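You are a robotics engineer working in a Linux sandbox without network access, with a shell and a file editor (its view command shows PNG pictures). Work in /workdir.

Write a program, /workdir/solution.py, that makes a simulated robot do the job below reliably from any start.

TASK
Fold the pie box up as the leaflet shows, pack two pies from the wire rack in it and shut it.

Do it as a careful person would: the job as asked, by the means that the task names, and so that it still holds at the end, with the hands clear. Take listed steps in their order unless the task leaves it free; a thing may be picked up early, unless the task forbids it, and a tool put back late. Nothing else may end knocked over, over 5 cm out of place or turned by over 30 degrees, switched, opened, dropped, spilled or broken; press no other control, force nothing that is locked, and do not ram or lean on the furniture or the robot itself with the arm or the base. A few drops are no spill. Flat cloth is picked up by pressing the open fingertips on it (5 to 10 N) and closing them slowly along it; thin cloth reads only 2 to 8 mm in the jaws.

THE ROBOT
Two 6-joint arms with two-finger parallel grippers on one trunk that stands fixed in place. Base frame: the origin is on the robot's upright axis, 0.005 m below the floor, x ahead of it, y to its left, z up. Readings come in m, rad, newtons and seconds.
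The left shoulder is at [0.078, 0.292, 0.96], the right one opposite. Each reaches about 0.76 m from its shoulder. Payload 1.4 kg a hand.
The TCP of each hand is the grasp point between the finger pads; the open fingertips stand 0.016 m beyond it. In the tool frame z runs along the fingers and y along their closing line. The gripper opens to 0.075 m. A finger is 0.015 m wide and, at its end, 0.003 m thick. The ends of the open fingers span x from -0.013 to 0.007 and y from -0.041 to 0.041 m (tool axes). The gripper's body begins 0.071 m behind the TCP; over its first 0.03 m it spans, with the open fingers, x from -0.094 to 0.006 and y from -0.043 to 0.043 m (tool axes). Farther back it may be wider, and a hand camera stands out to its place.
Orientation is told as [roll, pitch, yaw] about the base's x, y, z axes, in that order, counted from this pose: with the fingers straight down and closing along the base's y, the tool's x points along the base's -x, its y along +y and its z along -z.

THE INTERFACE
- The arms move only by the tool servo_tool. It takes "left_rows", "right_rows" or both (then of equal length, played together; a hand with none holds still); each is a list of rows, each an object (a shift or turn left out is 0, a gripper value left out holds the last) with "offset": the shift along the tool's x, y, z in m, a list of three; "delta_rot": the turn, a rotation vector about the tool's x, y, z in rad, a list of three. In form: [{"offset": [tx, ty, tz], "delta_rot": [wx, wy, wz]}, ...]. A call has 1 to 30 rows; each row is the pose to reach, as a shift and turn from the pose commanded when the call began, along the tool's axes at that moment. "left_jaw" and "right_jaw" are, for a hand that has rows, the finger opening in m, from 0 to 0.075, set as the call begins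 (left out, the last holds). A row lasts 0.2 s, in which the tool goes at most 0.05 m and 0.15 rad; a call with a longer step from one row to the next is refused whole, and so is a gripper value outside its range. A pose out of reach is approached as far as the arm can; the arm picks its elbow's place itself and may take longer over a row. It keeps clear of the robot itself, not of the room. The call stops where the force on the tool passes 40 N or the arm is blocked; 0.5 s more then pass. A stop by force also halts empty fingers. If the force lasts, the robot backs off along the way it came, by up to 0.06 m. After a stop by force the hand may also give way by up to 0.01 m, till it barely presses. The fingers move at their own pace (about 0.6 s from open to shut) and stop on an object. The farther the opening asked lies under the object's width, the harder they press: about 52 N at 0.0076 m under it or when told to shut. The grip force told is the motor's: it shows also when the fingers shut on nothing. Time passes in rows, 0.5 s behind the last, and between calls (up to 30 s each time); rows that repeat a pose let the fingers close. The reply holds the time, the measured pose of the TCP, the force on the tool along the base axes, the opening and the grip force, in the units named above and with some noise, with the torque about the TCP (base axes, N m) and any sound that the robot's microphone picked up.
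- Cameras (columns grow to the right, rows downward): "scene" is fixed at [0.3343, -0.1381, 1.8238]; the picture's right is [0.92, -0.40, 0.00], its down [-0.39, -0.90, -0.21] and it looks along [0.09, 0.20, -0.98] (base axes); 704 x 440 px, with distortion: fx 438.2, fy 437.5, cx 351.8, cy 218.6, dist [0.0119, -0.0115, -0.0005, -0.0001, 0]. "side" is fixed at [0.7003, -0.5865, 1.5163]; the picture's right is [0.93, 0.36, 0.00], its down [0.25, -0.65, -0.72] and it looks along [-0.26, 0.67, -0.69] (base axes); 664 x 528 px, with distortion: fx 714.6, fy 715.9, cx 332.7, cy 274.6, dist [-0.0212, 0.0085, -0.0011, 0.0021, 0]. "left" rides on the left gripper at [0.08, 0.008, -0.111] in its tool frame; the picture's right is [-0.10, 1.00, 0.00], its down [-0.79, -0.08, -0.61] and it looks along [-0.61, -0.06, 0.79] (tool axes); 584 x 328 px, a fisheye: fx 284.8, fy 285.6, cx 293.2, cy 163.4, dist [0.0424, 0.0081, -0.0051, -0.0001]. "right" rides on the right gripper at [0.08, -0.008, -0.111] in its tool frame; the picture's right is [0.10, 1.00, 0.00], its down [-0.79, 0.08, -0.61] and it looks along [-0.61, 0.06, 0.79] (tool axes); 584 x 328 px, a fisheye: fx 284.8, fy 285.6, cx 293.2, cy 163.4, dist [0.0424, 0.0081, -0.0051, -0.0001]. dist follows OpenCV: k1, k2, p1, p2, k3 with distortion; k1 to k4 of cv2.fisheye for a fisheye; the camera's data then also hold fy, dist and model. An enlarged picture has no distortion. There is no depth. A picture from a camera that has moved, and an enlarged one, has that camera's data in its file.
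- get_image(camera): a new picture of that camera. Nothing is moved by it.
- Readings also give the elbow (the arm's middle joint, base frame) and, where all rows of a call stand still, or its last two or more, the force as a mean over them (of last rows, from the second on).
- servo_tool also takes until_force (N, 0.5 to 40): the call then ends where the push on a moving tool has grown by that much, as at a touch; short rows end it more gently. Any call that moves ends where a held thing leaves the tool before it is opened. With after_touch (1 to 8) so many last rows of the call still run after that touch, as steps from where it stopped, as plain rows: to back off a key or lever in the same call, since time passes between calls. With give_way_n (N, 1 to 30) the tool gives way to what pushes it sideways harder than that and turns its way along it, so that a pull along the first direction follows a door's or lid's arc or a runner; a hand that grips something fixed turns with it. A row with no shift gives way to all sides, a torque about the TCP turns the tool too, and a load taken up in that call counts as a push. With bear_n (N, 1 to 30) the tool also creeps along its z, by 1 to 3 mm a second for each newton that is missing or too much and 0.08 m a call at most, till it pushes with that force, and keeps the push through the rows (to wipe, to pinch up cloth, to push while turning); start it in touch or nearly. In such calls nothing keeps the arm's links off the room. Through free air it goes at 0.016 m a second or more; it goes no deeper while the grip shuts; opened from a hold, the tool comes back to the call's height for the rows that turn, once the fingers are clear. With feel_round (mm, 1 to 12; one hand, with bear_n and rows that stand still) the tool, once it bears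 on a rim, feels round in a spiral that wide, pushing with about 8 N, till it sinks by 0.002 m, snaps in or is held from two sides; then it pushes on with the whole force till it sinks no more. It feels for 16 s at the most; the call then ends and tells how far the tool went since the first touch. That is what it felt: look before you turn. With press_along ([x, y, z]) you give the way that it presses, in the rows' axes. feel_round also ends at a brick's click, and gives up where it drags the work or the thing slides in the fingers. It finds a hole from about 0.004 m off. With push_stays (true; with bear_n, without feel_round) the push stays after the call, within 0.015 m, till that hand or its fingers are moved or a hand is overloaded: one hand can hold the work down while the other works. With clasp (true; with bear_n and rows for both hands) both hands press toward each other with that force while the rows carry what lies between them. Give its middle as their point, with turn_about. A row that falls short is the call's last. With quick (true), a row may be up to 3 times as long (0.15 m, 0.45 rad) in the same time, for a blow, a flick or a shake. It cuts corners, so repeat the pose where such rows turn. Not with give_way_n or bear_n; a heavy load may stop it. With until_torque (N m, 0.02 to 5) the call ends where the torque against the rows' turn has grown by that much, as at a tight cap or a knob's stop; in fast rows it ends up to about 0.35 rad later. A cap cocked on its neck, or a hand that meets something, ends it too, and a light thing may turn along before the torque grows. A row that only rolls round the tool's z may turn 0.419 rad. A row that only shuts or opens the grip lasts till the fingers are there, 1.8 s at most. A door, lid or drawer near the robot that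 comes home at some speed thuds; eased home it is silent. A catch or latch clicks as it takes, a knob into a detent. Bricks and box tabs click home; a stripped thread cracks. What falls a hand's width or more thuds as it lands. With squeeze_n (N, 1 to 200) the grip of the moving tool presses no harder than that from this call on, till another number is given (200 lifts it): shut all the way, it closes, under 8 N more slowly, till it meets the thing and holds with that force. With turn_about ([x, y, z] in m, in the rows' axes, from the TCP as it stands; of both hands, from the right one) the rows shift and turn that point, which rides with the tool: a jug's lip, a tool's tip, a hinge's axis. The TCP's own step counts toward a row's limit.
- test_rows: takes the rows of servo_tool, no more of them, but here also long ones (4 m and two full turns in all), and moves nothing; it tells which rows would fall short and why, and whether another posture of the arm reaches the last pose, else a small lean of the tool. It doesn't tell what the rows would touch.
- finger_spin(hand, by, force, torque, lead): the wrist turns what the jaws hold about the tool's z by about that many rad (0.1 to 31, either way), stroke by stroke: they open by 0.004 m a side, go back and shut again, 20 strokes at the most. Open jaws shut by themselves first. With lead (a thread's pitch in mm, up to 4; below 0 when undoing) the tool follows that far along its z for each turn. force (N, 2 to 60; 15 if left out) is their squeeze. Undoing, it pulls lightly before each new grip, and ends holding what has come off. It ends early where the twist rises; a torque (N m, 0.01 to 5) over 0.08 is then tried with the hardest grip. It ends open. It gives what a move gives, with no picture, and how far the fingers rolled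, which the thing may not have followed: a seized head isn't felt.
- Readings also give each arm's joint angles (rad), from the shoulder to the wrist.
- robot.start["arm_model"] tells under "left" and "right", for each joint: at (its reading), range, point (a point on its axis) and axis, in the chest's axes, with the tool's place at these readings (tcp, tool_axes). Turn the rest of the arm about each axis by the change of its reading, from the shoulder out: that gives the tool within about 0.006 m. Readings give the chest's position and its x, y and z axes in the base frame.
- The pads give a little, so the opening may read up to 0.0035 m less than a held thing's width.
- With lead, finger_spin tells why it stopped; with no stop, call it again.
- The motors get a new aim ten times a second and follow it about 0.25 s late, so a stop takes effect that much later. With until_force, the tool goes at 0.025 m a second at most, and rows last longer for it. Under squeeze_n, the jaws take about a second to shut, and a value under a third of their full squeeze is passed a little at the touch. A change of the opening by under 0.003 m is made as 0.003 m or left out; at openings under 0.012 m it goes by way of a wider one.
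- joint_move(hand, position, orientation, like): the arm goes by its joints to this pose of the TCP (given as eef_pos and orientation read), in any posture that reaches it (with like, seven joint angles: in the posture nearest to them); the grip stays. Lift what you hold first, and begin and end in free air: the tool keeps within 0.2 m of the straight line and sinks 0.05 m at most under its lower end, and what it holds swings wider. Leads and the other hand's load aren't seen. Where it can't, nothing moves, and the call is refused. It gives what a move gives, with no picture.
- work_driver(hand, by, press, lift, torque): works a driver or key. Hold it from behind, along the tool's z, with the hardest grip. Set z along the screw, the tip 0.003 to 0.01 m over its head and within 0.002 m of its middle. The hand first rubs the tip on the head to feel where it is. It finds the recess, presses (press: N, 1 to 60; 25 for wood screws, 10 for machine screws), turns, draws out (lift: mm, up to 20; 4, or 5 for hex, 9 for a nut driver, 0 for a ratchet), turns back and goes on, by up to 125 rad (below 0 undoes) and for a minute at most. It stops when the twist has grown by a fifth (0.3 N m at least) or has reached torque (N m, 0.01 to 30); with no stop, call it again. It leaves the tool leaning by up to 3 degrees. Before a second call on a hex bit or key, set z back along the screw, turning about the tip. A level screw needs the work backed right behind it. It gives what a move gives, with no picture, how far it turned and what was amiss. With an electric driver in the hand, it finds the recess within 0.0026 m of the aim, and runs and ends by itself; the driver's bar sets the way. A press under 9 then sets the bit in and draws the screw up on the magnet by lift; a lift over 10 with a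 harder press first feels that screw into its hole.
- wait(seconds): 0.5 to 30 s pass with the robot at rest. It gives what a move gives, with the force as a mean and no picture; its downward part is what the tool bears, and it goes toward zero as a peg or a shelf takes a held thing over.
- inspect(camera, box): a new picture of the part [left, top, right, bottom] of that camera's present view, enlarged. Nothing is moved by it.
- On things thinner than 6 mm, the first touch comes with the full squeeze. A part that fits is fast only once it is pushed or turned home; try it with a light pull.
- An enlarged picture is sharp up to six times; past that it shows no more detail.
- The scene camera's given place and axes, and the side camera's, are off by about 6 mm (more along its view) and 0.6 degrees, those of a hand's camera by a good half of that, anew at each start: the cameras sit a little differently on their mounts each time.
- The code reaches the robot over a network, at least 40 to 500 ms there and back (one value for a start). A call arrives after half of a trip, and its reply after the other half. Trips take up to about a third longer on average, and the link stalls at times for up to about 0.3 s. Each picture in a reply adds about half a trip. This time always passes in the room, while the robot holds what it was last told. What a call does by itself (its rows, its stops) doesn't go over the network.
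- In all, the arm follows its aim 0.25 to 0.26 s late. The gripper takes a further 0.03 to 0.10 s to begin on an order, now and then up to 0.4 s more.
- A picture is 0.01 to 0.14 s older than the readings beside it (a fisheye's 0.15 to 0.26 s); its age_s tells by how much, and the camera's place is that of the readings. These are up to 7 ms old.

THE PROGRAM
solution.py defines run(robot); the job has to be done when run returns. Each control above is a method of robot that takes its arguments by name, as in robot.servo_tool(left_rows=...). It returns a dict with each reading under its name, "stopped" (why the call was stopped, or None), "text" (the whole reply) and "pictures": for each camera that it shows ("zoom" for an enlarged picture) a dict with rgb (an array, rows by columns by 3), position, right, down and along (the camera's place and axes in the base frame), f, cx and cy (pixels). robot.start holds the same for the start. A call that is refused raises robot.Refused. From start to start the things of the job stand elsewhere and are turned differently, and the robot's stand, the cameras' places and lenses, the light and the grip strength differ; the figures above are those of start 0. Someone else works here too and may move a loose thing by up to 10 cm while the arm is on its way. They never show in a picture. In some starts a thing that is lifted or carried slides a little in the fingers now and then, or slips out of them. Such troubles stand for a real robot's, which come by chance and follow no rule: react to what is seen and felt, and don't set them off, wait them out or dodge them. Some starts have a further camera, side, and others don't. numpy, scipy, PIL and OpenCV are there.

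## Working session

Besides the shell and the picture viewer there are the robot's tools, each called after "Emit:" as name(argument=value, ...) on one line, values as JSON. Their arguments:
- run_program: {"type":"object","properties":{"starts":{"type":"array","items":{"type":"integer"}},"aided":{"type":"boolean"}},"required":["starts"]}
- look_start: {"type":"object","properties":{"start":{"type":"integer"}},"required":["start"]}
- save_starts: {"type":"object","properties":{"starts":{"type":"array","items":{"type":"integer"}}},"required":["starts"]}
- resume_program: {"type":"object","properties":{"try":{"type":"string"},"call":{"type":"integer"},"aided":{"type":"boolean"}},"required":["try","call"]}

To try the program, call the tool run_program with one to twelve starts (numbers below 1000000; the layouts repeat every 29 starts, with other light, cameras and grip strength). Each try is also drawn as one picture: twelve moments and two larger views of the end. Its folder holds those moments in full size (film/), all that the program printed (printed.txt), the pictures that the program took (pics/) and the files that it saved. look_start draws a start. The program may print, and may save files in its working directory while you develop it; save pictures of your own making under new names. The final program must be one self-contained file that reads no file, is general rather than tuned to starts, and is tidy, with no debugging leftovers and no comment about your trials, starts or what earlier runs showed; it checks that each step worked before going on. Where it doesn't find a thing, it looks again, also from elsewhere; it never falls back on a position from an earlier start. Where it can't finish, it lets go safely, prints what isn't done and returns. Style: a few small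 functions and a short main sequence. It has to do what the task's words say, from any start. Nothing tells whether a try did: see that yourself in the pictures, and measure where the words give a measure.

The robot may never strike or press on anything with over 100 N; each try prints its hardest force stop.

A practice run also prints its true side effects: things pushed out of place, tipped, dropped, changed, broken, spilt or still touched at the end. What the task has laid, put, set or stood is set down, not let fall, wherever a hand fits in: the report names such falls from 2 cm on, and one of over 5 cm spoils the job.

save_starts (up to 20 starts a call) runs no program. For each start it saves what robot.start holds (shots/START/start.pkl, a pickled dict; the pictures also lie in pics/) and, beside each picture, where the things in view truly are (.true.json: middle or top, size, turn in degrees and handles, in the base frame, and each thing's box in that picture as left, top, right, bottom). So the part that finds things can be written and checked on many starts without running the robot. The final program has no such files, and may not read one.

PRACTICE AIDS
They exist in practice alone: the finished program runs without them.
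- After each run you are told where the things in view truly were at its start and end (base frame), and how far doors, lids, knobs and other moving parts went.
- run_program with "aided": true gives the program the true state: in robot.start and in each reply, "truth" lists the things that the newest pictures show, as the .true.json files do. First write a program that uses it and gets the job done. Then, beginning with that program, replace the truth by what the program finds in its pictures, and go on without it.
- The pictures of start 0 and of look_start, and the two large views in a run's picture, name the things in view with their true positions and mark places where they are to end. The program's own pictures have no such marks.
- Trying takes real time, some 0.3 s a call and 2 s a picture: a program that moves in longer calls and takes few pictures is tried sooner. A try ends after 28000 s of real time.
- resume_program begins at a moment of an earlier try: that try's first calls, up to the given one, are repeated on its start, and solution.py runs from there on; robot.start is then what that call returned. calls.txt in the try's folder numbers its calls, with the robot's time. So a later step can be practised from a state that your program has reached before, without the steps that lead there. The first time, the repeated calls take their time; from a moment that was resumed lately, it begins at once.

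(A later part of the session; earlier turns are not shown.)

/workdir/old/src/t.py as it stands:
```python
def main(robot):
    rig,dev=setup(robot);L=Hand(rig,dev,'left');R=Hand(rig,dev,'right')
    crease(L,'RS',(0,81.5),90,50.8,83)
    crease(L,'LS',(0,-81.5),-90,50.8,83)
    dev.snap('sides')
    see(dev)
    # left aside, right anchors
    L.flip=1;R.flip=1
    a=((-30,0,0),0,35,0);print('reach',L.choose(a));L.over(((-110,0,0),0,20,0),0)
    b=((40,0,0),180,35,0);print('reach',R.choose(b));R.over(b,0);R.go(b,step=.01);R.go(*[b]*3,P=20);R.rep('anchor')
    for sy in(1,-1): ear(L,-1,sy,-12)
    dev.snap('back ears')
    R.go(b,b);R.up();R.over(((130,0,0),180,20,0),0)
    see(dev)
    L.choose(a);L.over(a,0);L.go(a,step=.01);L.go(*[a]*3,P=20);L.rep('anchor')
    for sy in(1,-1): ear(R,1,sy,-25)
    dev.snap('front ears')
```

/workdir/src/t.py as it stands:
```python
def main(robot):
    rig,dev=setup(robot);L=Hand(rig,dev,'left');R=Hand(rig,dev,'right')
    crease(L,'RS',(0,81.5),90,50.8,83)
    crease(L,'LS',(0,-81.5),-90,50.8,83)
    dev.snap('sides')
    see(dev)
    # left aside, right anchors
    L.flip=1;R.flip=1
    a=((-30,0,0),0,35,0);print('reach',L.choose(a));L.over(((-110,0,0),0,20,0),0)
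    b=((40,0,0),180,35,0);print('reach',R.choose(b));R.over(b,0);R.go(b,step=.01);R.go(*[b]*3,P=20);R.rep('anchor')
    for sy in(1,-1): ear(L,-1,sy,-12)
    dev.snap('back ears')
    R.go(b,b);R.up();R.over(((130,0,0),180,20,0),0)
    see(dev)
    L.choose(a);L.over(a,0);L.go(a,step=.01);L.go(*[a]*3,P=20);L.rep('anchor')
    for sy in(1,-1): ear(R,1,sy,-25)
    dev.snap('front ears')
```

Emit:
run_program(starts=[34,42], aided=true)

```text
start 34: the program ran to its end; ended at 907 s after 477 calls; force stops 0; side effects: none; picture: runs/070_start34/film.png
truly, at the start (base frame, m): pie box middle [0.43, 0.155, 0.727], turned 32.0 degrees; pie middle [0.702, -0.114, 0.755], turned 11.0 degrees; pie box inside top [0.429, 0.156, 0.729], turned 32.0 degrees; pie middle [0.614, -0.125, 0.754], turned 4.0 degrees; pie box back wall middle [0.38, 0.235, 0.727], turned to -0.0 degrees (shut 90.0, open 0.0); pie box left back ear middle [0.29, 0.178, 0.727], turned to 0.0 degrees (shut 90.0, open 0.0); pie box lid middle [0.333, 0.311, 0.727], turned to 0.0 degrees (shut 90.0, open 0.0); pie box left lid wing middle [0.25, 0.263, 0.727], turned to 0.0 degrees (shut 90.0, open 0.0); pie box left side middle [0.339, 0.098, 0.727], turned to 0.0 degrees (shut 90.0, open 0.0); pie box right back ear middle [0.471, 0.291, 0.727], turned to 0.0 degrees (shut 90.0, open 0.0); pie box right lid wing middle [0.413, 0.365, 0.727], turned to 0.0 degrees (shut 90.0, open 0.0); pie box lid flap middle [0.288, 0.383, 0.727], turned to 0.0 degrees (shut 90.0, open 0.0); pie box right side middle [0.521, 0.212, 0.727], turned to -0.0 degrees (shut 90.0, open 0.0); pie box front wall middle [0.48, 0.074, 0.727], turned to -0.0 degrees (shut 90.0, open 0.0); pie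 box left front ear middle [0.39, 0.018, 0.727], turned to -0.0 degrees (shut 90.0, open 0.0); pie box wall top middle [0.496, 0.05, 0.727], turned to -0.0 degrees (shut 90.0, open 0.0)
truly, at the end (base frame, m): pie box middle [0.391, 0.231, 0.727], turned 34.0 degrees; pie middle [0.591, -0.127, 0.753], turned -2.0 degrees; pie box inside top [0.39, 0.232, 0.729], turned 34.0 degrees; pie middle [0.682, -0.1, 0.753], turned 11.0 degrees; pie box lid flap middle [0.242, 0.455, 0.727], turned to 0.0 degrees (shut 90.0, open 0.0); pie box lid middle [0.289, 0.385, 0.727], turned to -0.0 degrees (shut 90.0, open 0.0); pie box right lid wing middle [0.368, 0.44, 0.727], turned to 0.0 degrees (shut 90.0, open 0.0); pie box left lid wing middle [0.207, 0.334, 0.727], turned to 0.0 degrees (shut 90.0, open 0.0); teal t-shirt middle [0.057, 0.653, 0.749], its own corners (two of the hem, then the upper outer ends) [[0.006, 0.577, 0.727], [0.097, 0.583, 0.741], [0.157, 0.627, 0.737], [-0.038, 0.702, 0.727]], the middle of its top edge [0.157, 0.703, 0.74], 24% lying open; pie box back wall middle [0.339, 0.31, 0.727], turned to 0.0 degrees (shut 90.0, open 0.0); pie box right back ear middle [0.428, 0.369, 0.727], turned to 0.0 degrees (shut 90.0, open 0.0); pie box left back ear middle [0.25, 0.251, 0.727], turned to 0.0 degrees (shut 90.0, open 0.0); pie box right side middle [0.48, 0.29, 0.727], turned to 0.0 degrees (shut 90.0, open 0.0); pie box left side middle [0.302, 0.172, 0.727], turned to 0.0 degrees (shut 90.0, open 0.0)
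truly, parts that move: pie box back wall turns from 90 (shut) to 0 (open) degrees: -0 at the start, -0 to -0 on the way, 0 at the end; pie box left back ear turns from 90 (shut) to 0 (open) degrees: 0 at the start, 0 to 0 on the way, 0 at the end; pie box lid turns from 90 (shut) to 0 (open) degrees: 0 at the start, 0 to 0 on the way, -0 at the end; pie box left lid wing turns from 90 (shut) to 0 (open) degrees: 0 at the start, 0 to 0 on the way, 0 at the end; pie box left side turns from 90 (shut) to 0 (open) degrees: 0 at the start, 0 to 0 on the way, 0 at the end; pie box right back ear turns from 90 (shut) to 0 (open) degrees: 0 at the start, 0 to 0 on the way, 0 at the end; pie box right lid wing turns from 90 (shut) to 0 (open) degrees: 0 at the start, 0 to 0 on the way, 0 at the end; pie box lid flap turns from 90 (shut) to 0 (open) degrees: 0 at the start, 0 to 0 on the way, 0 at the end

start 42: the program ran to its end; ended at 749 s after 406 calls; force stops 0; side effects: none; picture: runs/070_start42/film.png
truly, at the start (base frame, m): pie box middle [0.443, 0.043, 0.729], turned 8.0 degrees; pie middle [0.692, -0.088, 0.755], turned 53.0 degrees; pie box inside top [0.443, 0.045, 0.73], turned 8.0 degrees; pie middle [0.634, -0.154, 0.755], turned 46.0 degrees; pie box left front ear middle [0.349, -0.065, 0.729], turned to -0.0 degrees (shut 90.0, open 0.0); pie box left back ear middle [0.324, 0.123, 0.729], turned to 0.0 degrees (shut 90.0, open 0.0); pie box left lid wing middle [0.323, 0.216, 0.729], turned to 0.0 degrees (shut 90.0, open 0.0); pie box left side middle [0.337, 0.029, 0.729], turned to 0.0 degrees (shut 90.0, open 0.0); pie box back wall middle [0.43, 0.137, 0.729], turned to -0.0 degrees (shut 90.0, open 0.0); pie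 box inner wall middle [0.463, -0.107, 0.729], turned to -0.0 degrees (shut 90.0, open 0.0); pie box wall top middle [0.459, -0.079, 0.729], turned to -0.0 degrees (shut 90.0, open 0.0); pie box front wall middle [0.455, -0.05, 0.729], turned to -0.0 degrees (shut 90.0, open 0.0); pie box lid middle [0.418, 0.226, 0.729], turned to -0.0 degrees (shut 90.0, open 0.0); pie box lid flap middle [0.407, 0.31, 0.729], turned to 0.0 degrees (shut 90.0, open 0.0); pie box right back ear middle [0.536, 0.151, 0.729], turned to 0.0 degrees (shut 90.0, open 0.0); pie box right lid wing middle [0.513, 0.242, 0.729], turned to 0.0 degrees (shut 90.0, open 0.0)
truly, at the end (base frame, m): pie box middle [0.443, 0.043, 0.729], turned 8.0 degrees; pie middle [0.626, -0.164, 0.755], turned 47.0 degrees; pie box inside top [0.443, 0.045, 0.73], turned 8.0 degrees; pie middle [0.686, -0.095, 0.755], turned 53.0 degrees; teal t-shirt middle [0.06, 0.566, 0.75], its own corners (two of the hem, then the upper outer ends) [[0.004, 0.494, 0.729], [0.096, 0.493, 0.742], [0.159, 0.533, 0.738], [-0.031, 0.622, 0.728]], the middle of its top edge [0.164, 0.608, 0.741], 24% lying open; pie box lid flap middle [0.407, 0.31, 0.729], turned to 0.0 degrees (shut 90.0, open 0.0); pie box left lid wing middle [0.323, 0.216, 0.729], turned to 0.0 degrees (shut 90.0, open 0.0); pie box lid middle [0.418, 0.226, 0.729], turned to -0.0 degrees (shut 90.0, open 0.0)
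truly, parts that move: pie box left front ear turns from 90 (shut) to 0 (open) degrees: -0 at the start, -0 to -0 on the way, -0 at the end; pie box left back ear turns from 90 (shut) to 0 (open) degrees: 0 at the start, 0 to 0 on the way, 0 at the end; pie box left lid wing turns from 90 (shut) to 0 (open) degrees: 0 at the start, 0 to 0 on the way, 0 at the end; pie box left side turns from 90 (shut) to 0 (open) degrees: 0 at the start, 0 to 0 on the way, 0 at the end; pie box back wall turns from 90 (shut) to 0 (open) degrees: -0 at the start, -0 to -0 on the way, -0 at the end; pie box inner wall turns from 90 (shut) to 0 (open) degrees: -0 at the start, -0 to -0 on the way, -0 at the end; pie box wall top turns from 90 (shut) to 0 (open) degrees: -0 at the start, -0 to -0 on the way, -0 at the end; pie box front wall turns from 90 (shut) to 0 (open) degrees: -0 at the start, -0 to -0 on the way, -0 at the end
```

```bash
cd /workdir && for s in 34 42; do grep -h "^T d\|RACK\|drag\|EXC\|plan\|TROU" runs/070_start$s/log.txt | cut -c1-200 | sed -n '/^T d/,$p' | sed 's/T d14 //'; done
```

```text
s4.0 p-10 (-1 3 t0 w41.5 f5.1) (-3 4 t1 w41.5 f4.7) SLIP
s5.0 p-10 (0 3 t0 w41.5 f5.2) (-1 3 t1 w41.5 f4.7) SLIP
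s4.0 p-10 (-2 4 t0 w42.2 f4.1) (-3 5 t1 w42.2 f3.5) SLIP
s5.0 p-10 (-2 2 t0 w40.8 f9.1) (-2 1 t1 w40.1 f6.2) SLIP
s4.0 p-10 (-2 2 t0 w42.5 f3.6) (-2 2 t1 w42.5 f4.2) SLIP
s5.0 p-10 (-3 5 t0 w40.5 f6.9) (-2 5 t1 w40.5 f5.6) SLIP
s4.0 p-10 (-1 2 t0 w42.5 f3.5) (-1 2 t1 w42.5 f3.8) SLIP
s5.0 p-10 (-2 3 t0 w42.5 f13.6) (-3 3 t1 w40.1 f6.9) SLIP
s4.0 p-10 (-2 3 t0 w42.2 f4.0) (-3 2 t1 w42.2 f3.7) SLIP
s5.0 p-10 (-2 4 t0 w43.2 f3.3) (-3 4 t1 w40.1 f6.8) SLIP
s4.0 p20 (3 3 t0 w42.5 f4.3) (3 2 t1 w42.2 f3.6) (2 4 t0 w42.2 f3.8)
s5.0 p20 (4 3 t0 w40.8 f7.7) (4 3 t1 w40.5 f5.9) (4 4 t1 w40.5 f5.7)
plan 0.48 [r, 0.48, right, array[-45. ,  25. ,   2.5], 72, 18, 30]
dragged c458 [-1 0 0] 0/0 | |e[2 -1 0] w75 P[4 1 -10]
RACK 634 -103 7
s4.0 p0 (2 3 t0 w42.0 f3.4) (1 3 t1 w42.3 f3.7) (0 4 t1 w42.3 f3.5)
s5.0 p0 (0 1 t0 w40.3 f6.3) (-1 1 t0 w40.3 f6.2) (-2 1 t0 w40.3 f6.6)
s4.0 p0 (-2 1 t0 w41.5 f4.4) (-3 1 t0 w41.5 f4.1) (-3 1 t1 w41.5 f4.1)
s5.0 p0 (-3 2 t0 w40.3 f5.9) (-3 2 t0 w40.3 f6.2) (-1 3 t1 w40.3 f5.9)
s4.0 p0 (3 4 t0 w43.2 f3.2) (1 4 t1 w43.2 f2.7) (2 3 t1 w43.2 f2.8)
s5.0 p0 (4 2 t0 w40.3 f5.8) (4 3 t0 w40.3 f5.6) (2 3 t1 w40.3 f5.1)
s4.0 p0 (3 4 t0 w42.3 f3.6) (2 3 t0 w42.3 f3.6) (2 5 t1 w42.3 f4.0)
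s5.0 p0 (3 3 t0 w40.3 f5.6) (3 3 t1 w40.3 f5.3) (4 3 t1 w40.3 f6.1)
s4.0 p0 (0 4 t0 w43.5 f2.6) (0 5 t0 w43.5 f2.4) (0 5 t1 w43.5 f2.4)
s5.0 p0 (-1 2 t0 w41.5 f12.4) (-2 3 t0 w40.3 f6.1) (-2 3 t1 w40.3 f6.1)
s4.0 p0 (-2 2 t0 w43.2 f2.5) (-2 2 t0 w43.2 f3.4) (-1 2 t1 w43.2 f2.4)
s5.0 p0 (-2 2 t0 w40.3 f6.0) (-2 1 t0 w40.3 f6.7) (-3 2 t0 w40.3 f5.9)
plan 0.57 [r, 0.57, right, array[-84. ,   0. ,   2.5], 72, 54, 20]
dragged c387 [0 0 0] -0/0 | |e[-6 9 4] w75 P[-1 3 -10]
RACK 664 -131 49
```

```bash
cd /workdir && ls && grep -h NOTE runs/070_start34/log.txt | head -20; grep -h NOTE runs/069_start*/log.txt | head -30; cat t.py; cat t_job.py
```

```text
CAL.pkl
S.py
build.py
cal1.pkl
cal1.py
cal2.py
cal3.py
cal4.py
cal58.pkl
dev.py
dry.out
dry.py
e1.py
ed.py
last.sh
lay.pkl
lay.py
lg.sh
loc.py
map.pkl
mont.py
old
pics
pie_ev.py
q.py
rect.py
runs
s
shots
sim.py
solution.py
src
start0
t.py
t_curl.py
t_job.py
trk.py
truth.py
v
x.out
x.py
x1.py
y.py
NOTE c311 ['stopped in row 3 (right hand): the held thing left the tool; the commanded pose is now the measured one']
NOTE c402 ['stopped in row 3 (right hand): the held thing left the tool; the commanded pose is now the measured one']
NOTE c247 ['stopped in row 10 (right hand): the held thing left the tool; the commanded pose is now the measured one']
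NOTE c267 ['stopped in row 3 (right hand): the held thing left the tool; the commanded pose is now the measured one']
NOTE c350 ['stopped in row 3 (right hand): the held thing left the tool; the commanded pose is now the measured one']
NOTE c272 ['stopped in row 3 (right hand): the held thing left the tool; the commanded pose is now the measured one']
def main(robot):
    rig=setup(robot);looks=(look_at_box,look_at_pies)
    def rk(): print('RACK',f0([*rig.rack[:2,3],heading(rig.rack[:,0])]))
    rk();attempt(rig, lambda: all(picking_cost(rig, pie) < 2.5 for pie in rig.pies), pull_rack, needed=False, looks=looks);rk()
    for n,(depth,sq) in enumerate([(14,4),(14,5)]*6):
        i=int(np.argsort([norm(p[:2,3]) for p in rig.pies])[sq>5 and 1 or 0]);pie=rig.pies[i]
        g=lambda *w:drawn_back(fingers(pie,(0,0,8),0,75,*w),-depth)
        _,pl=best([either(rig,lambda *w:[g(*w),raised(g(*w),60)],PITCHES,FLIPS,touching=('rack',0,1),dislike=upright)]);h=pl.hand;take,up=pl.aims;a=rig.arms[h]
        rig.approach(**{h:up});rig.view(h);rig.move(h,take,step=10);rig.grip(h,0,squeeze=sq);rig.wait(1.5);o=['T d%d s%.1f p%d'%(depth,sq,pl.way[0])]
        def lg():
            p=min(D.pies,key=lambda p:norm(place(D.G,np.array(p['centre'])*1000)-a.now()[:3,3]))
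            o.append('(%s t%d w%.1f f%.1f)'%(f0(place(inv(a.now())@D.G,np.array(p['centre'])*1000)[::2]),p['tilt'],a.jaw,rig.reply[h+'_grasp_force']))
        lg();rig.carrying=True
        try:
            rig.move(h,raised(take,30),step=12);lg()
            rig.move(h,*[raised(take,30)._replace(tool=raised(take,30).tool@pose(rz(k*12),[k*20,k*20,0])) for k in(1,-1,1,-1,0)]);lg()
            rig.move(h,raised(take,10),step=10);rig.move(h,take,step=3)
        except Trouble as t: o.append('SLIP')
        print(*o);rig.let_go();rig.move(h,up,step=10)
        if o[-1]=='SLIP' or n%4==3: look_at_pies(rig)
    attempt(rig, lambda: rack_is_home(rig), return_rack, tries=3, needed=False, looks=looks);rk()
def main(robot):
    job(setup(robot))
```

```bash
cd /workdir && cat s/h_pies.py s/i_main.py
```

```text
# ---------------------------------------------------------------- packing

PITCHES = (0, 10, -10, 20, -20, 30, 40)


def pie_grip(frame, width, pitch, flip):
    return drawn_back(fingers(frame, (0, 0, 8), 0, width, pitch, flip), -9)


def picking_cost(rig, pie):
    plans = either(rig, lambda *way: [pie_grip(pie, 75, *way), raised(pie_grip(pie, 75, *way), 60)], PITCHES, FLIPS,
                   touching=("rack", 0, 1), dislike=upright)
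    return plans[0].cost if plans else np.inf


def slide_rack(rig, goal):
    drag(rig, rig.rack, goal, grid([-84, -45, 0, 45, 84], range(-50, 51, 25), [2.5]), (0, 40, 72), ("rack",))
    rig.rack, rig.pies = goal, [goal @ inv(rig.rack) @ pie for pie in rig.pies]


def pull_rack(rig):
    """Draw the rack toward the arms until they reach its pies."""
    shifts = grid(range(-280, 1, 20), range(-160, 261, 20), [0])
    paths = pose(at=np.multiply.outer(np.linspace(0, 1, 6), shifts)) @ rig.rack
    outline = rim(oblong(*RACK), 15)[:, 0]
    gaps = room(rig, paths, outline, outline, rig.box.solids() + rig.obstacles(["rack", 0, 1]))
    shifts = shifts[gaps.min(0) >= min(gaps[0, 0], 20)]
    costs = [max(picking_cost(rig, pose(at=shift) @ pie) for pie in rig.pies) + norm(shift) / 300 for shift in shifts]
    yield min(costs)
    slide_rack(rig, pose(at=shifts[np.argmin(costs)]) @ rig.rack)


def rack_is_home(rig):
    return norm((rig.rack - rig.rack_home)[:3, 3]) < 40 and abs(rig.rack_home[:, 0] @ rig.rack[:, 0]) > cos(22)


def return_rack(rig):
    """Slide the rack back, stopping a finger's width short: at home it may be out of reach or stand on a mat."""
    yield 0
    short = pose(at=20 * unit((rig.rack - rig.rack_home)[:3, 3]))
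    slide_rack(rig, short @ rig.rack_home @ pose(rz(180 * (rig.rack_home[:, 0] @ rig.rack[:, 0] < 0))))


def pack_pie(rig):
    """Take the nearer loose pie and set it down along a free side of the box."""
    index = np.argmin([norm(pie[:2, 3]) for pie in rig.pies])
    pie, side = rig.pies[index], -np.sign(rig.packed[0][1, 3]) if rig.packed else 1

    def bed(spin):
        return rig.box.frame @ pose(rz(spin), [-5, 33 * side, 9.5])

    def aims(spin, *way):
        take, put = pie_grip(pie, 75, *way), pie_grip(bed(spin), 58, *way)
        over = [raised(aim, put.tool[2, 3] + 70 - aim.tool[2, 3]) for aim in (take, put)]
        return [take, *(put._replace(tool=tool) for tool in between(over[0].tool, over[1].tool, 6)), put]
    cost, plan = best([either(rig, aims, (90, -90), PITCHES, FLIPS, touching=("rack", index),
                              dislike=lambda spin, *way: upright(*way))])
    yield cost
    hand, (take, *over, put) = plan.hand, plan.aims
    come_to_box(rig, **{hand: over[0]._replace(width=75)})
    found, seen = find_pie(rig.view(hand), patch(pie, 30))
    rep("hover %.2f %s" % (seen, (inv(pie) @ found)[:2, [0, 3]].T.ravel()), plain=True)
    if seen < 0.45 or (np.abs((inv(pie) @ found)[[0, 0, 1], [1, 3, 3]]) > [0.25, 10, 18]).any():
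        raise Trouble("the pie has been moved")
    rig.move(hand, take, step=10)
    rig.grip(hand, 0, squeeze=4)
    rig.wait(1.5)
    rep("pie %.1f" % rig.reply[hand + "_grasp_force"], hand, snap=True)
    rig.carrying = True
    for aims, step in ((over[:1], 12), (over + over[-1:], 20), ([raised(put, 10)], 10), ([put], 3)):
        if not 35 < rig.arms[hand].jaw < 55:
            raise Trouble("the pie is not in the jaws")
        rig.move(hand, *aims, step=step)
    rig.carrying = False
    rep("set", hand, snap=True)
    rig.grip(hand, 58)
    rig.move(hand, over[-1], step=10)
    rig.packed.append(inv(rig.box.frame) @ bed(plan.way[0]))
    del rig.pies[index]


# ---------------------------------------------------------------- the job

HANDY = np.array([385, 150, -85])      # x, y and heading at which both arms reach all of the box


def room(rig, frames, outline, feet, solids):
    """For each frame, how far a thing's outline there stays from other things, and its feet from the table's edge."""
    return np.minimum(clearance(place(frames, outline), 0, solids), place(inv(rig.brink) @ frames, feet)[..., 0].min(-1))


def spot_of(box):
    return np.r_[box.frame[:2, 3], (heading(box.frame[:, 0]) + 180) % 360 - 180]


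def frame_at(rig, spots):
    return pose(rz(spots[..., 2]), spots * [1, 1, 0] + [0, 0, rig.box.frame[2, 3]])


def free_spots(rig):
    """Places (x, y, heading) to which the box can be slid, the handiest first."""
    here = spot_of(rig.box)
    spots = grid(range(310, 511, 25), range(-90, 311, 40), range(-121, -24, 12) if standing_sides(rig.box) else here[2:])
    paths = frame_at(rig, np.linspace(here, spots, 12))
    outline, solids = Box(pose(), rig.box.angles).edges()[::8, 0], [COLUMN, *rig.obstacles()]
    gaps = room(rig, paths, outline, grid([-69, 69], [-82, 82], [0]), solids)
    lying = grid([-180 * (rig.box.angles["back wall"] < 15), 150 * (rig.box.angles["front wall"] < 15)], [0], [0])
    spots = spots[(gaps.min(0) >= min(gaps[0, 0], 5) - 3) & (np.minimum(gaps[-1], room(rig, paths[-1], outline, lying, solids)) > 12)]
    return spots[np.argsort(norm((spots - HANDY) / [35, 70, 16], axis=1) + norm((spots - here) / [100, 150, 40], axis=1))]


def easy_spot(rig, step, args):
    """Where the arms can do a step with ease; the box stays where it is unless that is much worse."""
    def cost(frame):
        trial = copy(rig)
        trial.box = Box(frame, rig.box.angles)
        with suppress(Trouble):
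            return next(step(trial, *args))
        return np.inf
    least, goal, enough = cost(rig.box.frame) - 1.5, spot_of(rig.box), 1.5
    for spot in free_spots(rig) if least > enough else []:
        there = cost(frame_at(rig, spot))
        if there < least:
            least, goal = there, spot
        enough += 0.04 * (there < np.inf)
        if least < enough:
            break
    rep("way %.1f %s" % (least, goal if goal.dtype == int else None), plain=True)
    return goal


def slide_box(rig, goal):
    """Bring the box to a spot, in legs that an arm can do in one grip."""
    for _ in range(8):
        here = spot_of(rig.box)
        way = (goal - here) * [1, 1, bool(standing_sides(rig.box))]
        if norm(way * [1, 1, 3]) < 15:
            return
        if standing_sides(rig.box):
            list(shift_box(rig, frame_at(rig, here + way / np.ceil(norm(way / [190, 190, 65])))))
        else:
            middle = rig.box.frame @ pose(at=[-45, 0, 0])
            drag(rig, middle, pose(at=way) @ middle, grid([-45, 0, 45, 85], [-45, 0, 45], [0]))
            rig.box = Box(pose(at=way) @ rig.box.frame, rig.box.angles)
        look_at_box(rig)


def attempt(rig, done, step, *args, tries=4, needed=True, looks=(look_at_box,)):
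    """Repeat a step, looking again each time, until it is done. A step yields its cost before it moves anything."""
    reason = "it did not stay as it should"
    for _ in range(tries):
        if done():
            return
        try:
            rep("== %s %s" % (step.__name__, args), plain=True)
            slide_box(rig, easy_spot(rig, step, args))
            list(step(rig, *args))
        except Trouble as trouble:
            rep("TROUBLE %s" % trouble, *HANDS, trouble=True)
            reason = trouble
            rig.let_go()
        for look in looks:
            look(rig)
    if needed and not done():
        raise Trouble(reason)


def past(rig, name, angle):
    return lambda: rig.box.angles[name] > angle


def raise_sides(rig):
    for name in sorted(SIDES, key=lambda side: rig.box.hinge(side)[0, 3]):
        attempt(rig, past(rig, name, 74), crease, name, tries=12)
        attempt(rig, past(rig, name, 85), crease, name, tries=2, needed=False)


def fold_ears(rig):
    for name in EARS:
        attempt(rig, past(rig, name, 85), fold_in, name, tries=5)


def close_front(rig):
    def rolled():
        return rig.clicks > 1 or rig.box.angles["front wall"] > 78 and sum(rig.box.angles[name] for name in FRONT) > 235
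    attempt(rig, past(rig, "front wall", 15), tip_box, "front wall", 55)
    for last in (False, False, True):
        for name in () if rolled() else SIDES:
            attempt(rig, past(rig, name, 86), square_side, name, tries=1, needed=False)
        attempt(rig, rolled, roll_front, tries=1, needed=last)
    attempt(rig, lambda: rig.loose == LID, press_tabs)


def raise_lid(rig):
    attempt(rig, past(rig, "back wall", 28), tip_box, "back wall", 84)
    for name in WINGS:
        attempt(rig, past(rig, name, 84), fold_in, name, tries=5)
        attempt(rig, past(rig, name, 89), fold_in, name, tries=1, needed=False)
    attempt(rig, past(rig, "flap", 42), fold_flap)


def pack_pies(rig):
    looks = (look_at_box, look_at_pies)
    look_at_pies(rig)
    for count in (1, 2):
        attempt(rig, lambda: all(picking_cost(rig, pie) < 2.5 for pie in rig.pies), pull_rack, needed=False, looks=looks)
        attempt(rig, lambda: len(rig.packed) >= count, pack_pie, tries=6, looks=looks)
    attempt(rig, lambda: rack_is_home(rig), return_rack, tries=3, needed=False, looks=(look_at_box, look_at_rack))


def close_lid(rig):
    def shut():
        return rig.box.angles["back wall"] + rig.box.angles["lid"] > 172
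    for last in (False, False, False, True):
        attempt(rig, shut, shut_lid, tries=1, needed=last)
        for side, wing in () if shut() else zip(SIDES, WINGS):
            attempt(rig, shut, square_side, side, tries=1, needed=False)
            attempt(rig, past(rig, wing, 90), fold_in, wing, tries=1, needed=False)


def job(rig):
    for stage in (raise_sides, fold_ears, close_front, raise_lid, pack_pies, close_lid):
        stage(rig)
```

```bash
cd /workdir && cat s/g_fold.py
```

```text
# ---------------------------------------------------------------- folding

FLIPS = (1, -1)


def other(hand):
    return HANDS[hand == "left"]


def upright(pitch, *rest):
    return (pitch / 60) ** 2


def holding_plans(rig, hand, xs):
    """Shut fingers that hold the blank down at a spot."""
    def aims(x, y, spin, roll, pitch):
        spot = place(rig.box.frame, [x, y, 0])
        aim = fingers(pose(rz(heading(spot - rig.arms[hand].foot) + 90 + spin), spot), (0, 0, 0), roll, 0, pitch, 1, -1)
        return [aim, raised(aim, 50)]
    return rig.plans(hand, aims, xs, (-35, 0, 35), (-90, -45, 0, 45, 90), (-35, -18, 0, 18, 35), (0, 15, 30), down=20,
                     dislike=lambda x, y, spin, roll, pitch: (y / 150) ** 2 + (roll ** 2 + pitch ** 2) / 8000
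                     + 20 * (place(inv(rig.brink) @ rig.box.frame, [x, y, 0])[0] < 25))


def steadying_plans(rig):
    """Shut fingers that lie on the front wall's top with their slanted edge, leaning away from the lid."""
    def aims(y, spin, lean):
        point = np.array([-14.0, 0, 3.5])
        aim = Aim(rig.box.frame @ pose(rz(spin) @ DOWN @ ry(lean), [65, y, 53]) @ pose(at=-point), point, 0)
        return [aim, raised(aim, 40)]
    return rig.plans("right", aims, (0, -25, 25), (0, -20, 20, -40, 40), (55, 48), touching=FRONT + EARS, down=20,
                     dislike=lambda y, spin, lean: (y / 80) ** 2 + (spin / 80) ** 2)


def either(rig, aims_of, *choices, **options):
    return sorted((plan for hand in HANDS for plan in rig.plans(hand, aims_of, *choices, **options)), key=lambda plan: plan.cost)


def hold_down(rig, plan, start, along=0, down=20):
    """One hand holds the box down while the other gets ready."""
    come_to_box(rig, **{other(plan.hand): start, plan.hand: raised(plan.aims[0], 12)})
    rig.press(plan.hand, plan.aims[0], (along, 0, -down))


def ease_off(rig, plan):
    rig.move(plan.hand, plan.aims[0], plan.aims[0], raised(plan.aims[0], 15))


def lift_edge(rig, hand, aim, edge, roll):
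    """One fingertip holds the flat card down; the other is squeezed against the edge and lifts it as the hand rolls."""
    rig.press(hand, aim(0, 0, -2.6, 72), (0, 0, -20), beside=aim(-2, 10, -2.6, 75))
    rig.grip(hand, 0, squeeze=8)
    rig.move(hand, *[aim(1 + 8 * part, 0, roll * part, 70.5 - 8 * part) for part in np.linspace(0, 1, 9)],
             push=(0, 0, -20), jaw=0, squeeze=16)
    rep("lifted", hand)
    rig.move(hand, *[aim(9, 3, roll - 2, rig.arms[hand].jaw)] * 2)
    rig.move(hand, aim(3, 10, roll - 7, 66), aim(0, 12, 0, 72), jaw=75)


def bend_edge(rig, hand, aim, edge, roll):
    """Span the panel from its crease to its edge and roll the hand."""
    rig.press(hand, aim(0, 0, -2.6, edge + 12), (0, 0, -11), beside=aim(-3, 10, -2.6, edge + 18))
    rig.move(hand, aim(3, 0, roll, rig.grip(hand, 0, squeeze=13)), push=(0, 0, -8), swing=0.08)
    rig.wait(2)
    rep("bent", hand)
    width = rig.arms[hand].jaw
    eased = max(0.62 * roll - 11 - 0.38 * np.degrees(np.arccos(min(width / 51, 1))), 0)
    rig.move(hand, aim(3, 1, eased, width))
    rig.move(hand, *[aim(width / 3 - 20, 8, eased, 60 + width / 4)] * 2, aim(width / 2 - 25, 12, 0, 75), jaw=75)


def overbend(rig, hand, aim, edge, roll):
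    """One fingertip holds the card down inside while the other closes and pushes the panel far over."""
    rig.press(hand, aim(-2, 0, -2.6, 72), (0, 0, -16), beside=aim(0, 10, -2.6, 75))
    for width, inward in zip((64, 58, 52, 46, 40, 35, 30, 26), (0, 0, 0, 0, 0, 3, 6, 8)):
        rig.move(hand, aim(-inward, 0, roll, width), push=(0, 0, -22 - inward / 4), jaw=width, swing=0.07)
        rep("over", hand)
    rig.wait(6)
    rep("bent", hand)
    for width in (38, 50, 62, 75):
        rig.move(hand, aim(0, 0, roll, width), push=(0, 0, -14), jaw=width)
    rig.move(hand, aim(4, 10, 0, 75))


def crease(rig, name):
    """Bend a panel of the lying blank a stage farther toward upright, with one hand."""
    hinge, length, angle = rig.box.hinge(name), rig.box.length(name), rig.box.angles[name]
    edge = length * cos(angle) + CARD * sin(angle)
    if angle < 7:
        stroke, foot, widths, rolls, after = lift_edge, edge - 71.3, (75, 60), [22.5], 10
    elif angle < 60:
        stroke, foot, widths, rolls, after = bend_edge, -5, (edge + 18, edge / 3), [48, 38, 28], min(angle + 24, 68)
    else:
        stroke, foot, widths, rolls, after = overbend, max(-length - 10, edge - 69), (75, 8), [33], 87

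    def aim(x, z, roll, width, *way):
        return fingers(hinge, (foot + x, 0, z), roll, width, *way or plan.way[1:], -1)

    def aims(roll, *way):
        return [aim(0, z, -3, widths[0], *way) for z in (15, 0)] + [aim(0, 0, roll, width, *way) for width in widths]
    cost, plan = best([either(rig, aims, rolls, (0, -10, 10, 20, -20), FLIPS, touching=(name,), down=22,
                              dislike=lambda roll, pitch, flip: (rolls[0] - roll) / 12 + abs(pitch) / 20)])
    yield cost
    come_to_box(rig, **{plan.hand: plan.aims[0]})
    stroke(rig, plan.hand, aim, edge, plan.way[0])
    rig.box = rig.box.folded({name: after})


def sprung(angle):
    """The angle that a crease keeps after it was held at this one."""
    return 0.63 * (angle - 14)


def pinch(box, name, grip, askew=0, width=3):
    """Jaws on the two faces of a panel.

    A grip tells how far from the crease and along it the fingers end, from which side they come, and which way round.
    """
    angle, (radius, along, side, flip) = box.angles[name], grip
    return fingers(box.hinge(name), (radius * cos(angle), along, radius * sin(angle)), angle + askew - 90, width, side * flip, flip)


def drag(rig, frame, goal, spots, widths=(0,), touching=()):
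    """Bear on a lying thing among these spots of it and slide it over the table.

    It swings the less, the wider the fingertips stand and the nearer they are to the line along which its middle goes.
    """
    way = unit((goal - frame)[:3, 3])

    def start(hand, spot, width, spin, pitch):
        spot = place(frame, spot)
        return fingers(pose(rz(heading(spot - rig.arms[hand].foot) + 90 + spin), spot), (0, 0, 0), 0, width, pitch, 1)

    def aims(*grip):
        aim = start(*grip)
        return [aim._replace(tool=tool) for tool in steps @ aim.tool]

    def dislike(hand, spot, width, spin, pitch):
        tips = place(inv(frame) @ start(hand, spot, width, spin, 0).tool, grid([0], [-width / 2, width / 2], [TIP]))
        beyond = np.max(np.abs(tips) - np.abs(spots).max(0))
        return 20 * (beyond > 5) + (np.cross(frame[:3, :3] @ spot, way)[2] / (12 + width)) ** 2 + upright(pitch) + abs(spin) / 300 - width / 100
    steps = np.array(through([frame, goal], 50, 0.2)) @ inv(frame)
    _, plan = best(*([rig.plans(hand, aims, [hand], spots, widths, range(-90, 91, 18), range(0, 61, 10), touching=touching, down=12,
                                dislike=dislike)] for hand in HANDS))
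    hand, (first, *later, last), push = plan.hand, plan.aims, (4.5 * way - [0, 0, 10]) @ rig.box.frame[:3, :3]
    come_to_box(rig, **{hand: raised(first, 25)})
    rig.press(hand, first, (0, 0, -10))
    rig.move(hand, first, first, push=push)
    rig.move(hand, *later, last, last, push=push, step=8)
    rep("dragged", hand, snap=True)
    rig.move(hand, last, last, last)
    rig.move(hand, raised(last, 25))


def standing_sides(box):
    return [name for name in SIDES if box.angles[name] > 55]


def lead_box(rig, boxes, sides):
    """Take the box by one of these sides and lead it through these states.

    That sets the side upright: a little inward while the front wall has to pass it, then a little outward for the wings.
    """
    def aims(name, *grip):
        angle = 86 if rig.loose == LID else min(rig.box.angles[name] + 15, 92)
        steps = [pinch(box.folded({name: angle}), name, (20, *grip)) for box in boxes]
        return [drawn_back(steps[0], 50)._replace(width=34), *steps, drawn_back(steps[-1], 50)]
    cost, plan = best([either(rig, aims, sides, (0, -20, 20), (0, 15, -15, 30, -30, 40, -40), FLIPS,
                              touching=SIDES, boxes=boxes[:1] + boxes + boxes[-1:])])
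    yield cost
    back, *steps, away = plan.aims
    come_to_box(rig, **{plan.hand: back})
    rig.move(plan.hand, steps[0])
    rig.take(plan.hand)
    rig.move(plan.hand, *[raised(aim, 2) for aim in steps], steps[-1], step=10, swing=0.05)
    rep("led", plan.hand)
    rig.box = boxes[-1]
    rig.grip(plan.hand, 25)
    rig.move(plan.hand, away)


def square_side(rig, name):
    return lead_box(rig, [rig.box], [name])


def shift_box(rig, frame):
    return lead_box(rig, [Box(one, rig.box.angles) for one in through([rig.box.frame, frame], 40, 0.2)], standing_sides(rig.box))


def tip_box(rig, name, end):
    """Tip the box over a wall's crease and back, so that the table folds that wall. The lying card needs room to slide."""
    hinge, angles = rig.box.hinge(name), np.linspace(0, end, round(end / 14))
    boxes = [Box(hinge @ pose(ry(angle)) @ inv(hinge) @ rig.box.frame, {**rig.box.angles, name: max(angle, sprung(end) - 5)})
             for angle in [*angles, end, end, *angles[::-1]]]
    for cost in lead_box(rig, boxes, SIDES):
        yield cost + np.exp(4 - clearance(rig.box.edges()[:, 0], 0, rig.obstacles()) / 6)


def turn_panel(rig, name, ends, grips, touching=()):
    """Take a panel by its faces and turn it about its crease while the other hand holds the box down.

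    Jaws that start askew turn the panel as they shut, which spares the wrist some of the turn.
    """
    box, start = rig.box, rig.box.angles[name]
    spots = [-30, 0, 30] + [-200, -150, -95] * int(box.angles["back wall"] < 6) + [95, 160] * int(box.angles["front wall"] < 6)

    def aims(end, grip, askew, count=5):
        ready = pinch(box, name, grip, askew, 34 + 0.8 * askew)
        return [drawn_back(ready, 45), ready] + [pinch(box.folded({name: angle}), name, grip)
                                                 for angle in np.linspace(start + askew, end, count)]

    def dislike(end, grip, askew):
        return ends.index(end) * 0.7 + grips.index(grip) / len(grips) / 3 + askew / 100
    works = [rig.plans(hand, aims, ends, grips, (0, 25, 45), touching=(name, *touching), dislike=dislike) for hand in HANDS]
    cost, work, hold = best(*((work, holding_plans(rig, other(work[0].hand), spots)) for work in works if work))
    yield cost
    (end, grip, askew), (back, ready, taken, *turned) = work.way, aims(*work.way, 10)
    hold_down(rig, hold, back, down=16)
    rig.move(work.hand, ready)
    rep("ready", work.hand, snap=True)
    rig.move(work.hand, taken, step=8, jaw=20 + askew / 4)
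    rig.take(work.hand)
    rig.move(work.hand, *turned, swing=0.13)
    rig.wait(14 if name in WINGS else 3)      # the longer a crease is held, the less it springs back
    rep("turned", work.hand, snap=True)
    rig.box = box.folded({name: sprung(end)})
    eased = [pinch(box.folded({name: angle}), name, grip) for angle in np.linspace(end, max(sprung(end), start + askew), 9)]
    rig.move(work.hand, *eased, swing=0.14)
    rig.grip(work.hand, 18)
    rig.move(work.hand, drawn_back(eased[-1], 45))
    ease_off(rig, hold)


def fold_in(rig, name):
    """Fold an ear or a wing so far over that it stays square; where the wrist can't turn that far, part of the way.

    Fingers whose wide side faces the crease have to lean away from it, and on a wing they would meet the flap.
    """
    up = int(np.sign(rig.box.hinge(name)[2, 1]))
    radius, along, last, touching = (46, 3, 160, ()) if name in EARS else (34, 8, 156, LID[1:3])
    sides = [(side, up) for side in (90, 80, 100, 70, 110, 60)] + [(side, -up) for side in (75, 65, 85, 55) if name in EARS]
    return turn_panel(rig, name, [last] + [end for end in (135, 105) if sprung(end) > rig.box.angles[name] + 15],
                      [(radius, along * up, side * up, flip) for side, flip in sides], touching)


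def fold_flap(rig):
    """The flap is left springy, so that it clamps the shut lid."""
    return turn_panel(rig, "flap", [104], list(product([20], [0], (0, 20, -20, 40, -40, 60, -60), FLIPS)))


# The upper fingertip (x, z), the hand's roll and its opening, from the front wall's crease.
ROLL_UP = [(120, 22, -35, 0), (90, 22, -40, 0), (76, 52, -45, 15), (57, 73, -45, 30), (34, 86, -45, 44), (12, 90, -45, 44),
           (-3, 90, -43, 44), (-13, 83, -41, 44), (-17, 72, -39, 44), (-18, 62, -37, 44), (-18, 55, -36, 48),
           (-19, 50, -35, 48), (-20, 49, -35, 48), (-26, 53, -33, 54), (-33, 54, -30, 60), (-39, 52, -25, 66)]
ROLL_IN = [(-41, 46, -19, 66), (-41, 40, -13, 66), (-39, 33, -7, 66), (-36, 27, -3, 62), (-33, 21, 0, 57), (-29, 16, 0, 51),
           (-26, 14, 0, 45)]


def clinch(rig, hand, aim):
    """Hard pinches walk the inner wall's tabs to the slots; a light pinch then strokes them down into them."""
    for _ in range(7):
        rig.move(hand, aim, jaw=28)
        rig.move(hand, *[aim] * 6, jaw=0)
        if rig.arms[hand].jaw < 12:
            break
        rep("repinch", hand)
    else:
        raise Trouble("the front wall does not close")
    rep("pinch", hand)
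    rig.grip(hand, 0, squeeze=10)
    rig.move(hand, *[aim] * 12, push=(0, 0, -19))
    rep("stroked", hand)
    rig.move(hand, *[aim] * 3)
    rig.grip(hand, 75)


def roll_front(rig):
    """A finger rolls the front wall up and the inner wall over the ears."""
    def aims(path, *way):
        return [fingers(rig.box.hinge("front wall"), (x, 0, z), roll, width, *way, -1) for x, z, roll, width in path]
    works = rig.plans("right", lambda *way: aims((ROLL_UP + ROLL_IN)[1::3], *way), (-10, 0, 10, 20, 30), FLIPS,
                      touching=FRONT + EARS[:2], dislike=upright)
    cost, work, hold = best([works, works and holding_plans(rig, "left", (-45, -32, -20))])
    yield cost
    steps = aims(ROLL_UP, *work.way)
    hold_down(rig, hold, drawn_back(steps[0], 25), down=19)
    rig.force(10, right=steps)
    rig.force(18, right=aims(ROLL_IN, *work.way))
    clinch(rig, "right", *aims([(-8, 16, 0, 10)], *work.way))
    rig.box = rig.box.folded(dict(zip(FRONT, (90, 80, 100))))
    ease_off(rig, hold)


def press_tabs(rig):
    """Close the double wall if its tabs have not clicked yet, then press on its top over each of them."""
    def aims(spin, lean, flip):
        wall = rig.box.hinge("front wall") @ pose(at=[-3.2, 0, 0])
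        return [fingers(wall, (0, 0, 16), 0, 70, lean, flip)] + [
            fingers(wall @ pose(rz(spin), [0, y, 52]), (0, 0, 0), 0, 0, 0, flip) for y in (-40, 40)]
    cost, plan = best([either(rig, aims, (90, -90, 50, -50), (0, -15, 15), FLIPS, touching=FRONT + EARS, down=22,
                              dislike=lambda spin, lean, flip: upright(lean) - abs(spin) / 90 + 1)])
    yield cost
    low, *tops = plan.aims
    if rig.clicks < 2:
        come_to_box(rig, **{plan.hand: low})
        clinch(rig, plan.hand, low)
    come_to_box(rig, **{plan.hand: raised(tops[0], 15)})
    for aim in tops:
        rig.press(plan.hand, aim, (0, 0, -12))
        rig.move(plan.hand, aim, aim, push=(0, 0, -22))
        rep("tab", plan.hand)
        rig.move(plan.hand, aim, aim, raised(aim, 15))
    if rig.clicks > 1:
        rig.box = rig.seen = rig.box.folded(dict.fromkeys(FRONT + SIDES + EARS[:2], 90))
        rig.loose = LID


def behind(box, wall, name, radius, gap=CARD + 1):
    """A spot on the outer face of a panel, so far from its crease, as seen from the crease of a wall."""
    return place(inv(box.hinge(wall)) @ box.hinge(name) @ pose(ry(-box.angles[name])), [radius, 0, -gap])


def astride(frame, upper, lower, *way):
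    """A hand with its two fingertips at two spots, or with the upper one there where it would lie too flat."""
    span = (lower - upper)[::2]
    return fingers(frame, upper, max(heading(span), -62), min(norm(span), 74, upper[2] - 8), *way, -1)


def shut_lid(rig):
    """The left hand brings back wall and lid over and holds them; the right tucks the flap in behind the front wall."""
    box, sag = rig.box, rig.box.angles["lid"]
    swing = [(wall, sag, 62 * (sag < 25)) for wall in np.linspace(box.angles["back wall"] - 6, 91, 6)]
    swing += [(91, sag, radius) for radius in (20, 40) if sag >= 25] + [(91, lid, 62) for lid in np.arange(56, sag + 6, -8)[::-1]]
    tuck = [(63, flap) for flap in np.linspace(box.angles["flap"], 104, 7)] + [(lid, 104) for lid in (63, 63, 66, 69, 72, 74)]
    leave = [(76, 2), (78, 4), (80, 7), (81, 10), (82, 14), (83, 20), (84, 30)]

    def pushers(steps, *way):
        bent = [(box.folded({"back wall": wall, "lid": lid}), radius) for wall, lid, radius in steps]
        return [astride(box.hinge("back wall"), behind(one, "back wall", "lid", radius), behind(one, "back wall", "back wall", 38, 0), *way)
                for one, radius in bent]

    def below(*way):
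        aim, = pushers(swing[:1], *way)
        rear = place(inv(box.frame), box.edges()[:, 0])[:, 0].min() - place(inv(box.frame) @ aim.tool, aim.point)[0]
        return aim._replace(tool=pose(at=box.frame[:3, 0] * (rear - 45)) @ aim.tool, width=0)

    def tuckers(*way):
        spots = [behind(box.folded({"back wall": 90, "lid": lid, "flap": flap}), "front wall", "flap", 32) for lid, flap in tuck]
        spots += [spots[-1] + [away, 0, 2 + away / 2] for _, away in leave]
        return [fingers(box.hinge("front wall"), spot, max(-25 - 4 * i, -50), 0, *way) for i, spot in enumerate(spots)]
    cost, left, right = best([
        rig.plans("left", lambda *way: [below(*way), *pushers(swing[::3] + [(91, 90, 62)], *way)],
                  (0, 15, -15, 30, -30), FLIPS, touching=LID + EARS, dislike=upright),
        rig.plans("right", lambda *way: tuckers(*way)[::6], (0, 15, -15, 30, -30), FLIPS, touching=FRONT + EARS, dislike=upright)])
    more, _, hold = best([[left], steadying_plans(rig)])
    yield max(cost, more)

    def holding(lids):
        return pushers([(91, lid, 62) for lid in lids], *left.way)
    steps, tucks = pushers(swing, *left.way), tuckers(*right.way)
    hold_down(rig, hold, left.aims[0], along=-5, down=18)
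    if rig.force(17, left=steps) > 11:
        raise Trouble("the wings do not go in")
    ease_off(rig, hold)
    rig.move("right", drawn_back(raised(hold.aims[0], 15), 70))
    rep("released", "left", snap=True)
    rig.force(17, left=holding([60, 63, 63]))
    rig.travel({"right": rig.arms["right"].solve(drawn_back(tucks[0], 30).tool)})
    rig.force(20, left=holding([lid for lid, _ in tuck + leave]), right=tucks)
    rep("tucked", "left", snap=True)
    *steps, shut = holding([87, 89])
    rig.force(20, left=[*steps, shut])
    rig.wait(5)
    rep("pressed", "left", snap=True)
    rig.move("left", shut, shut, raised(shut, 30), step=5)
    rig.box = box.folded(dict.fromkeys(LID, 90))
    rep("up", "left", snap=True)
```

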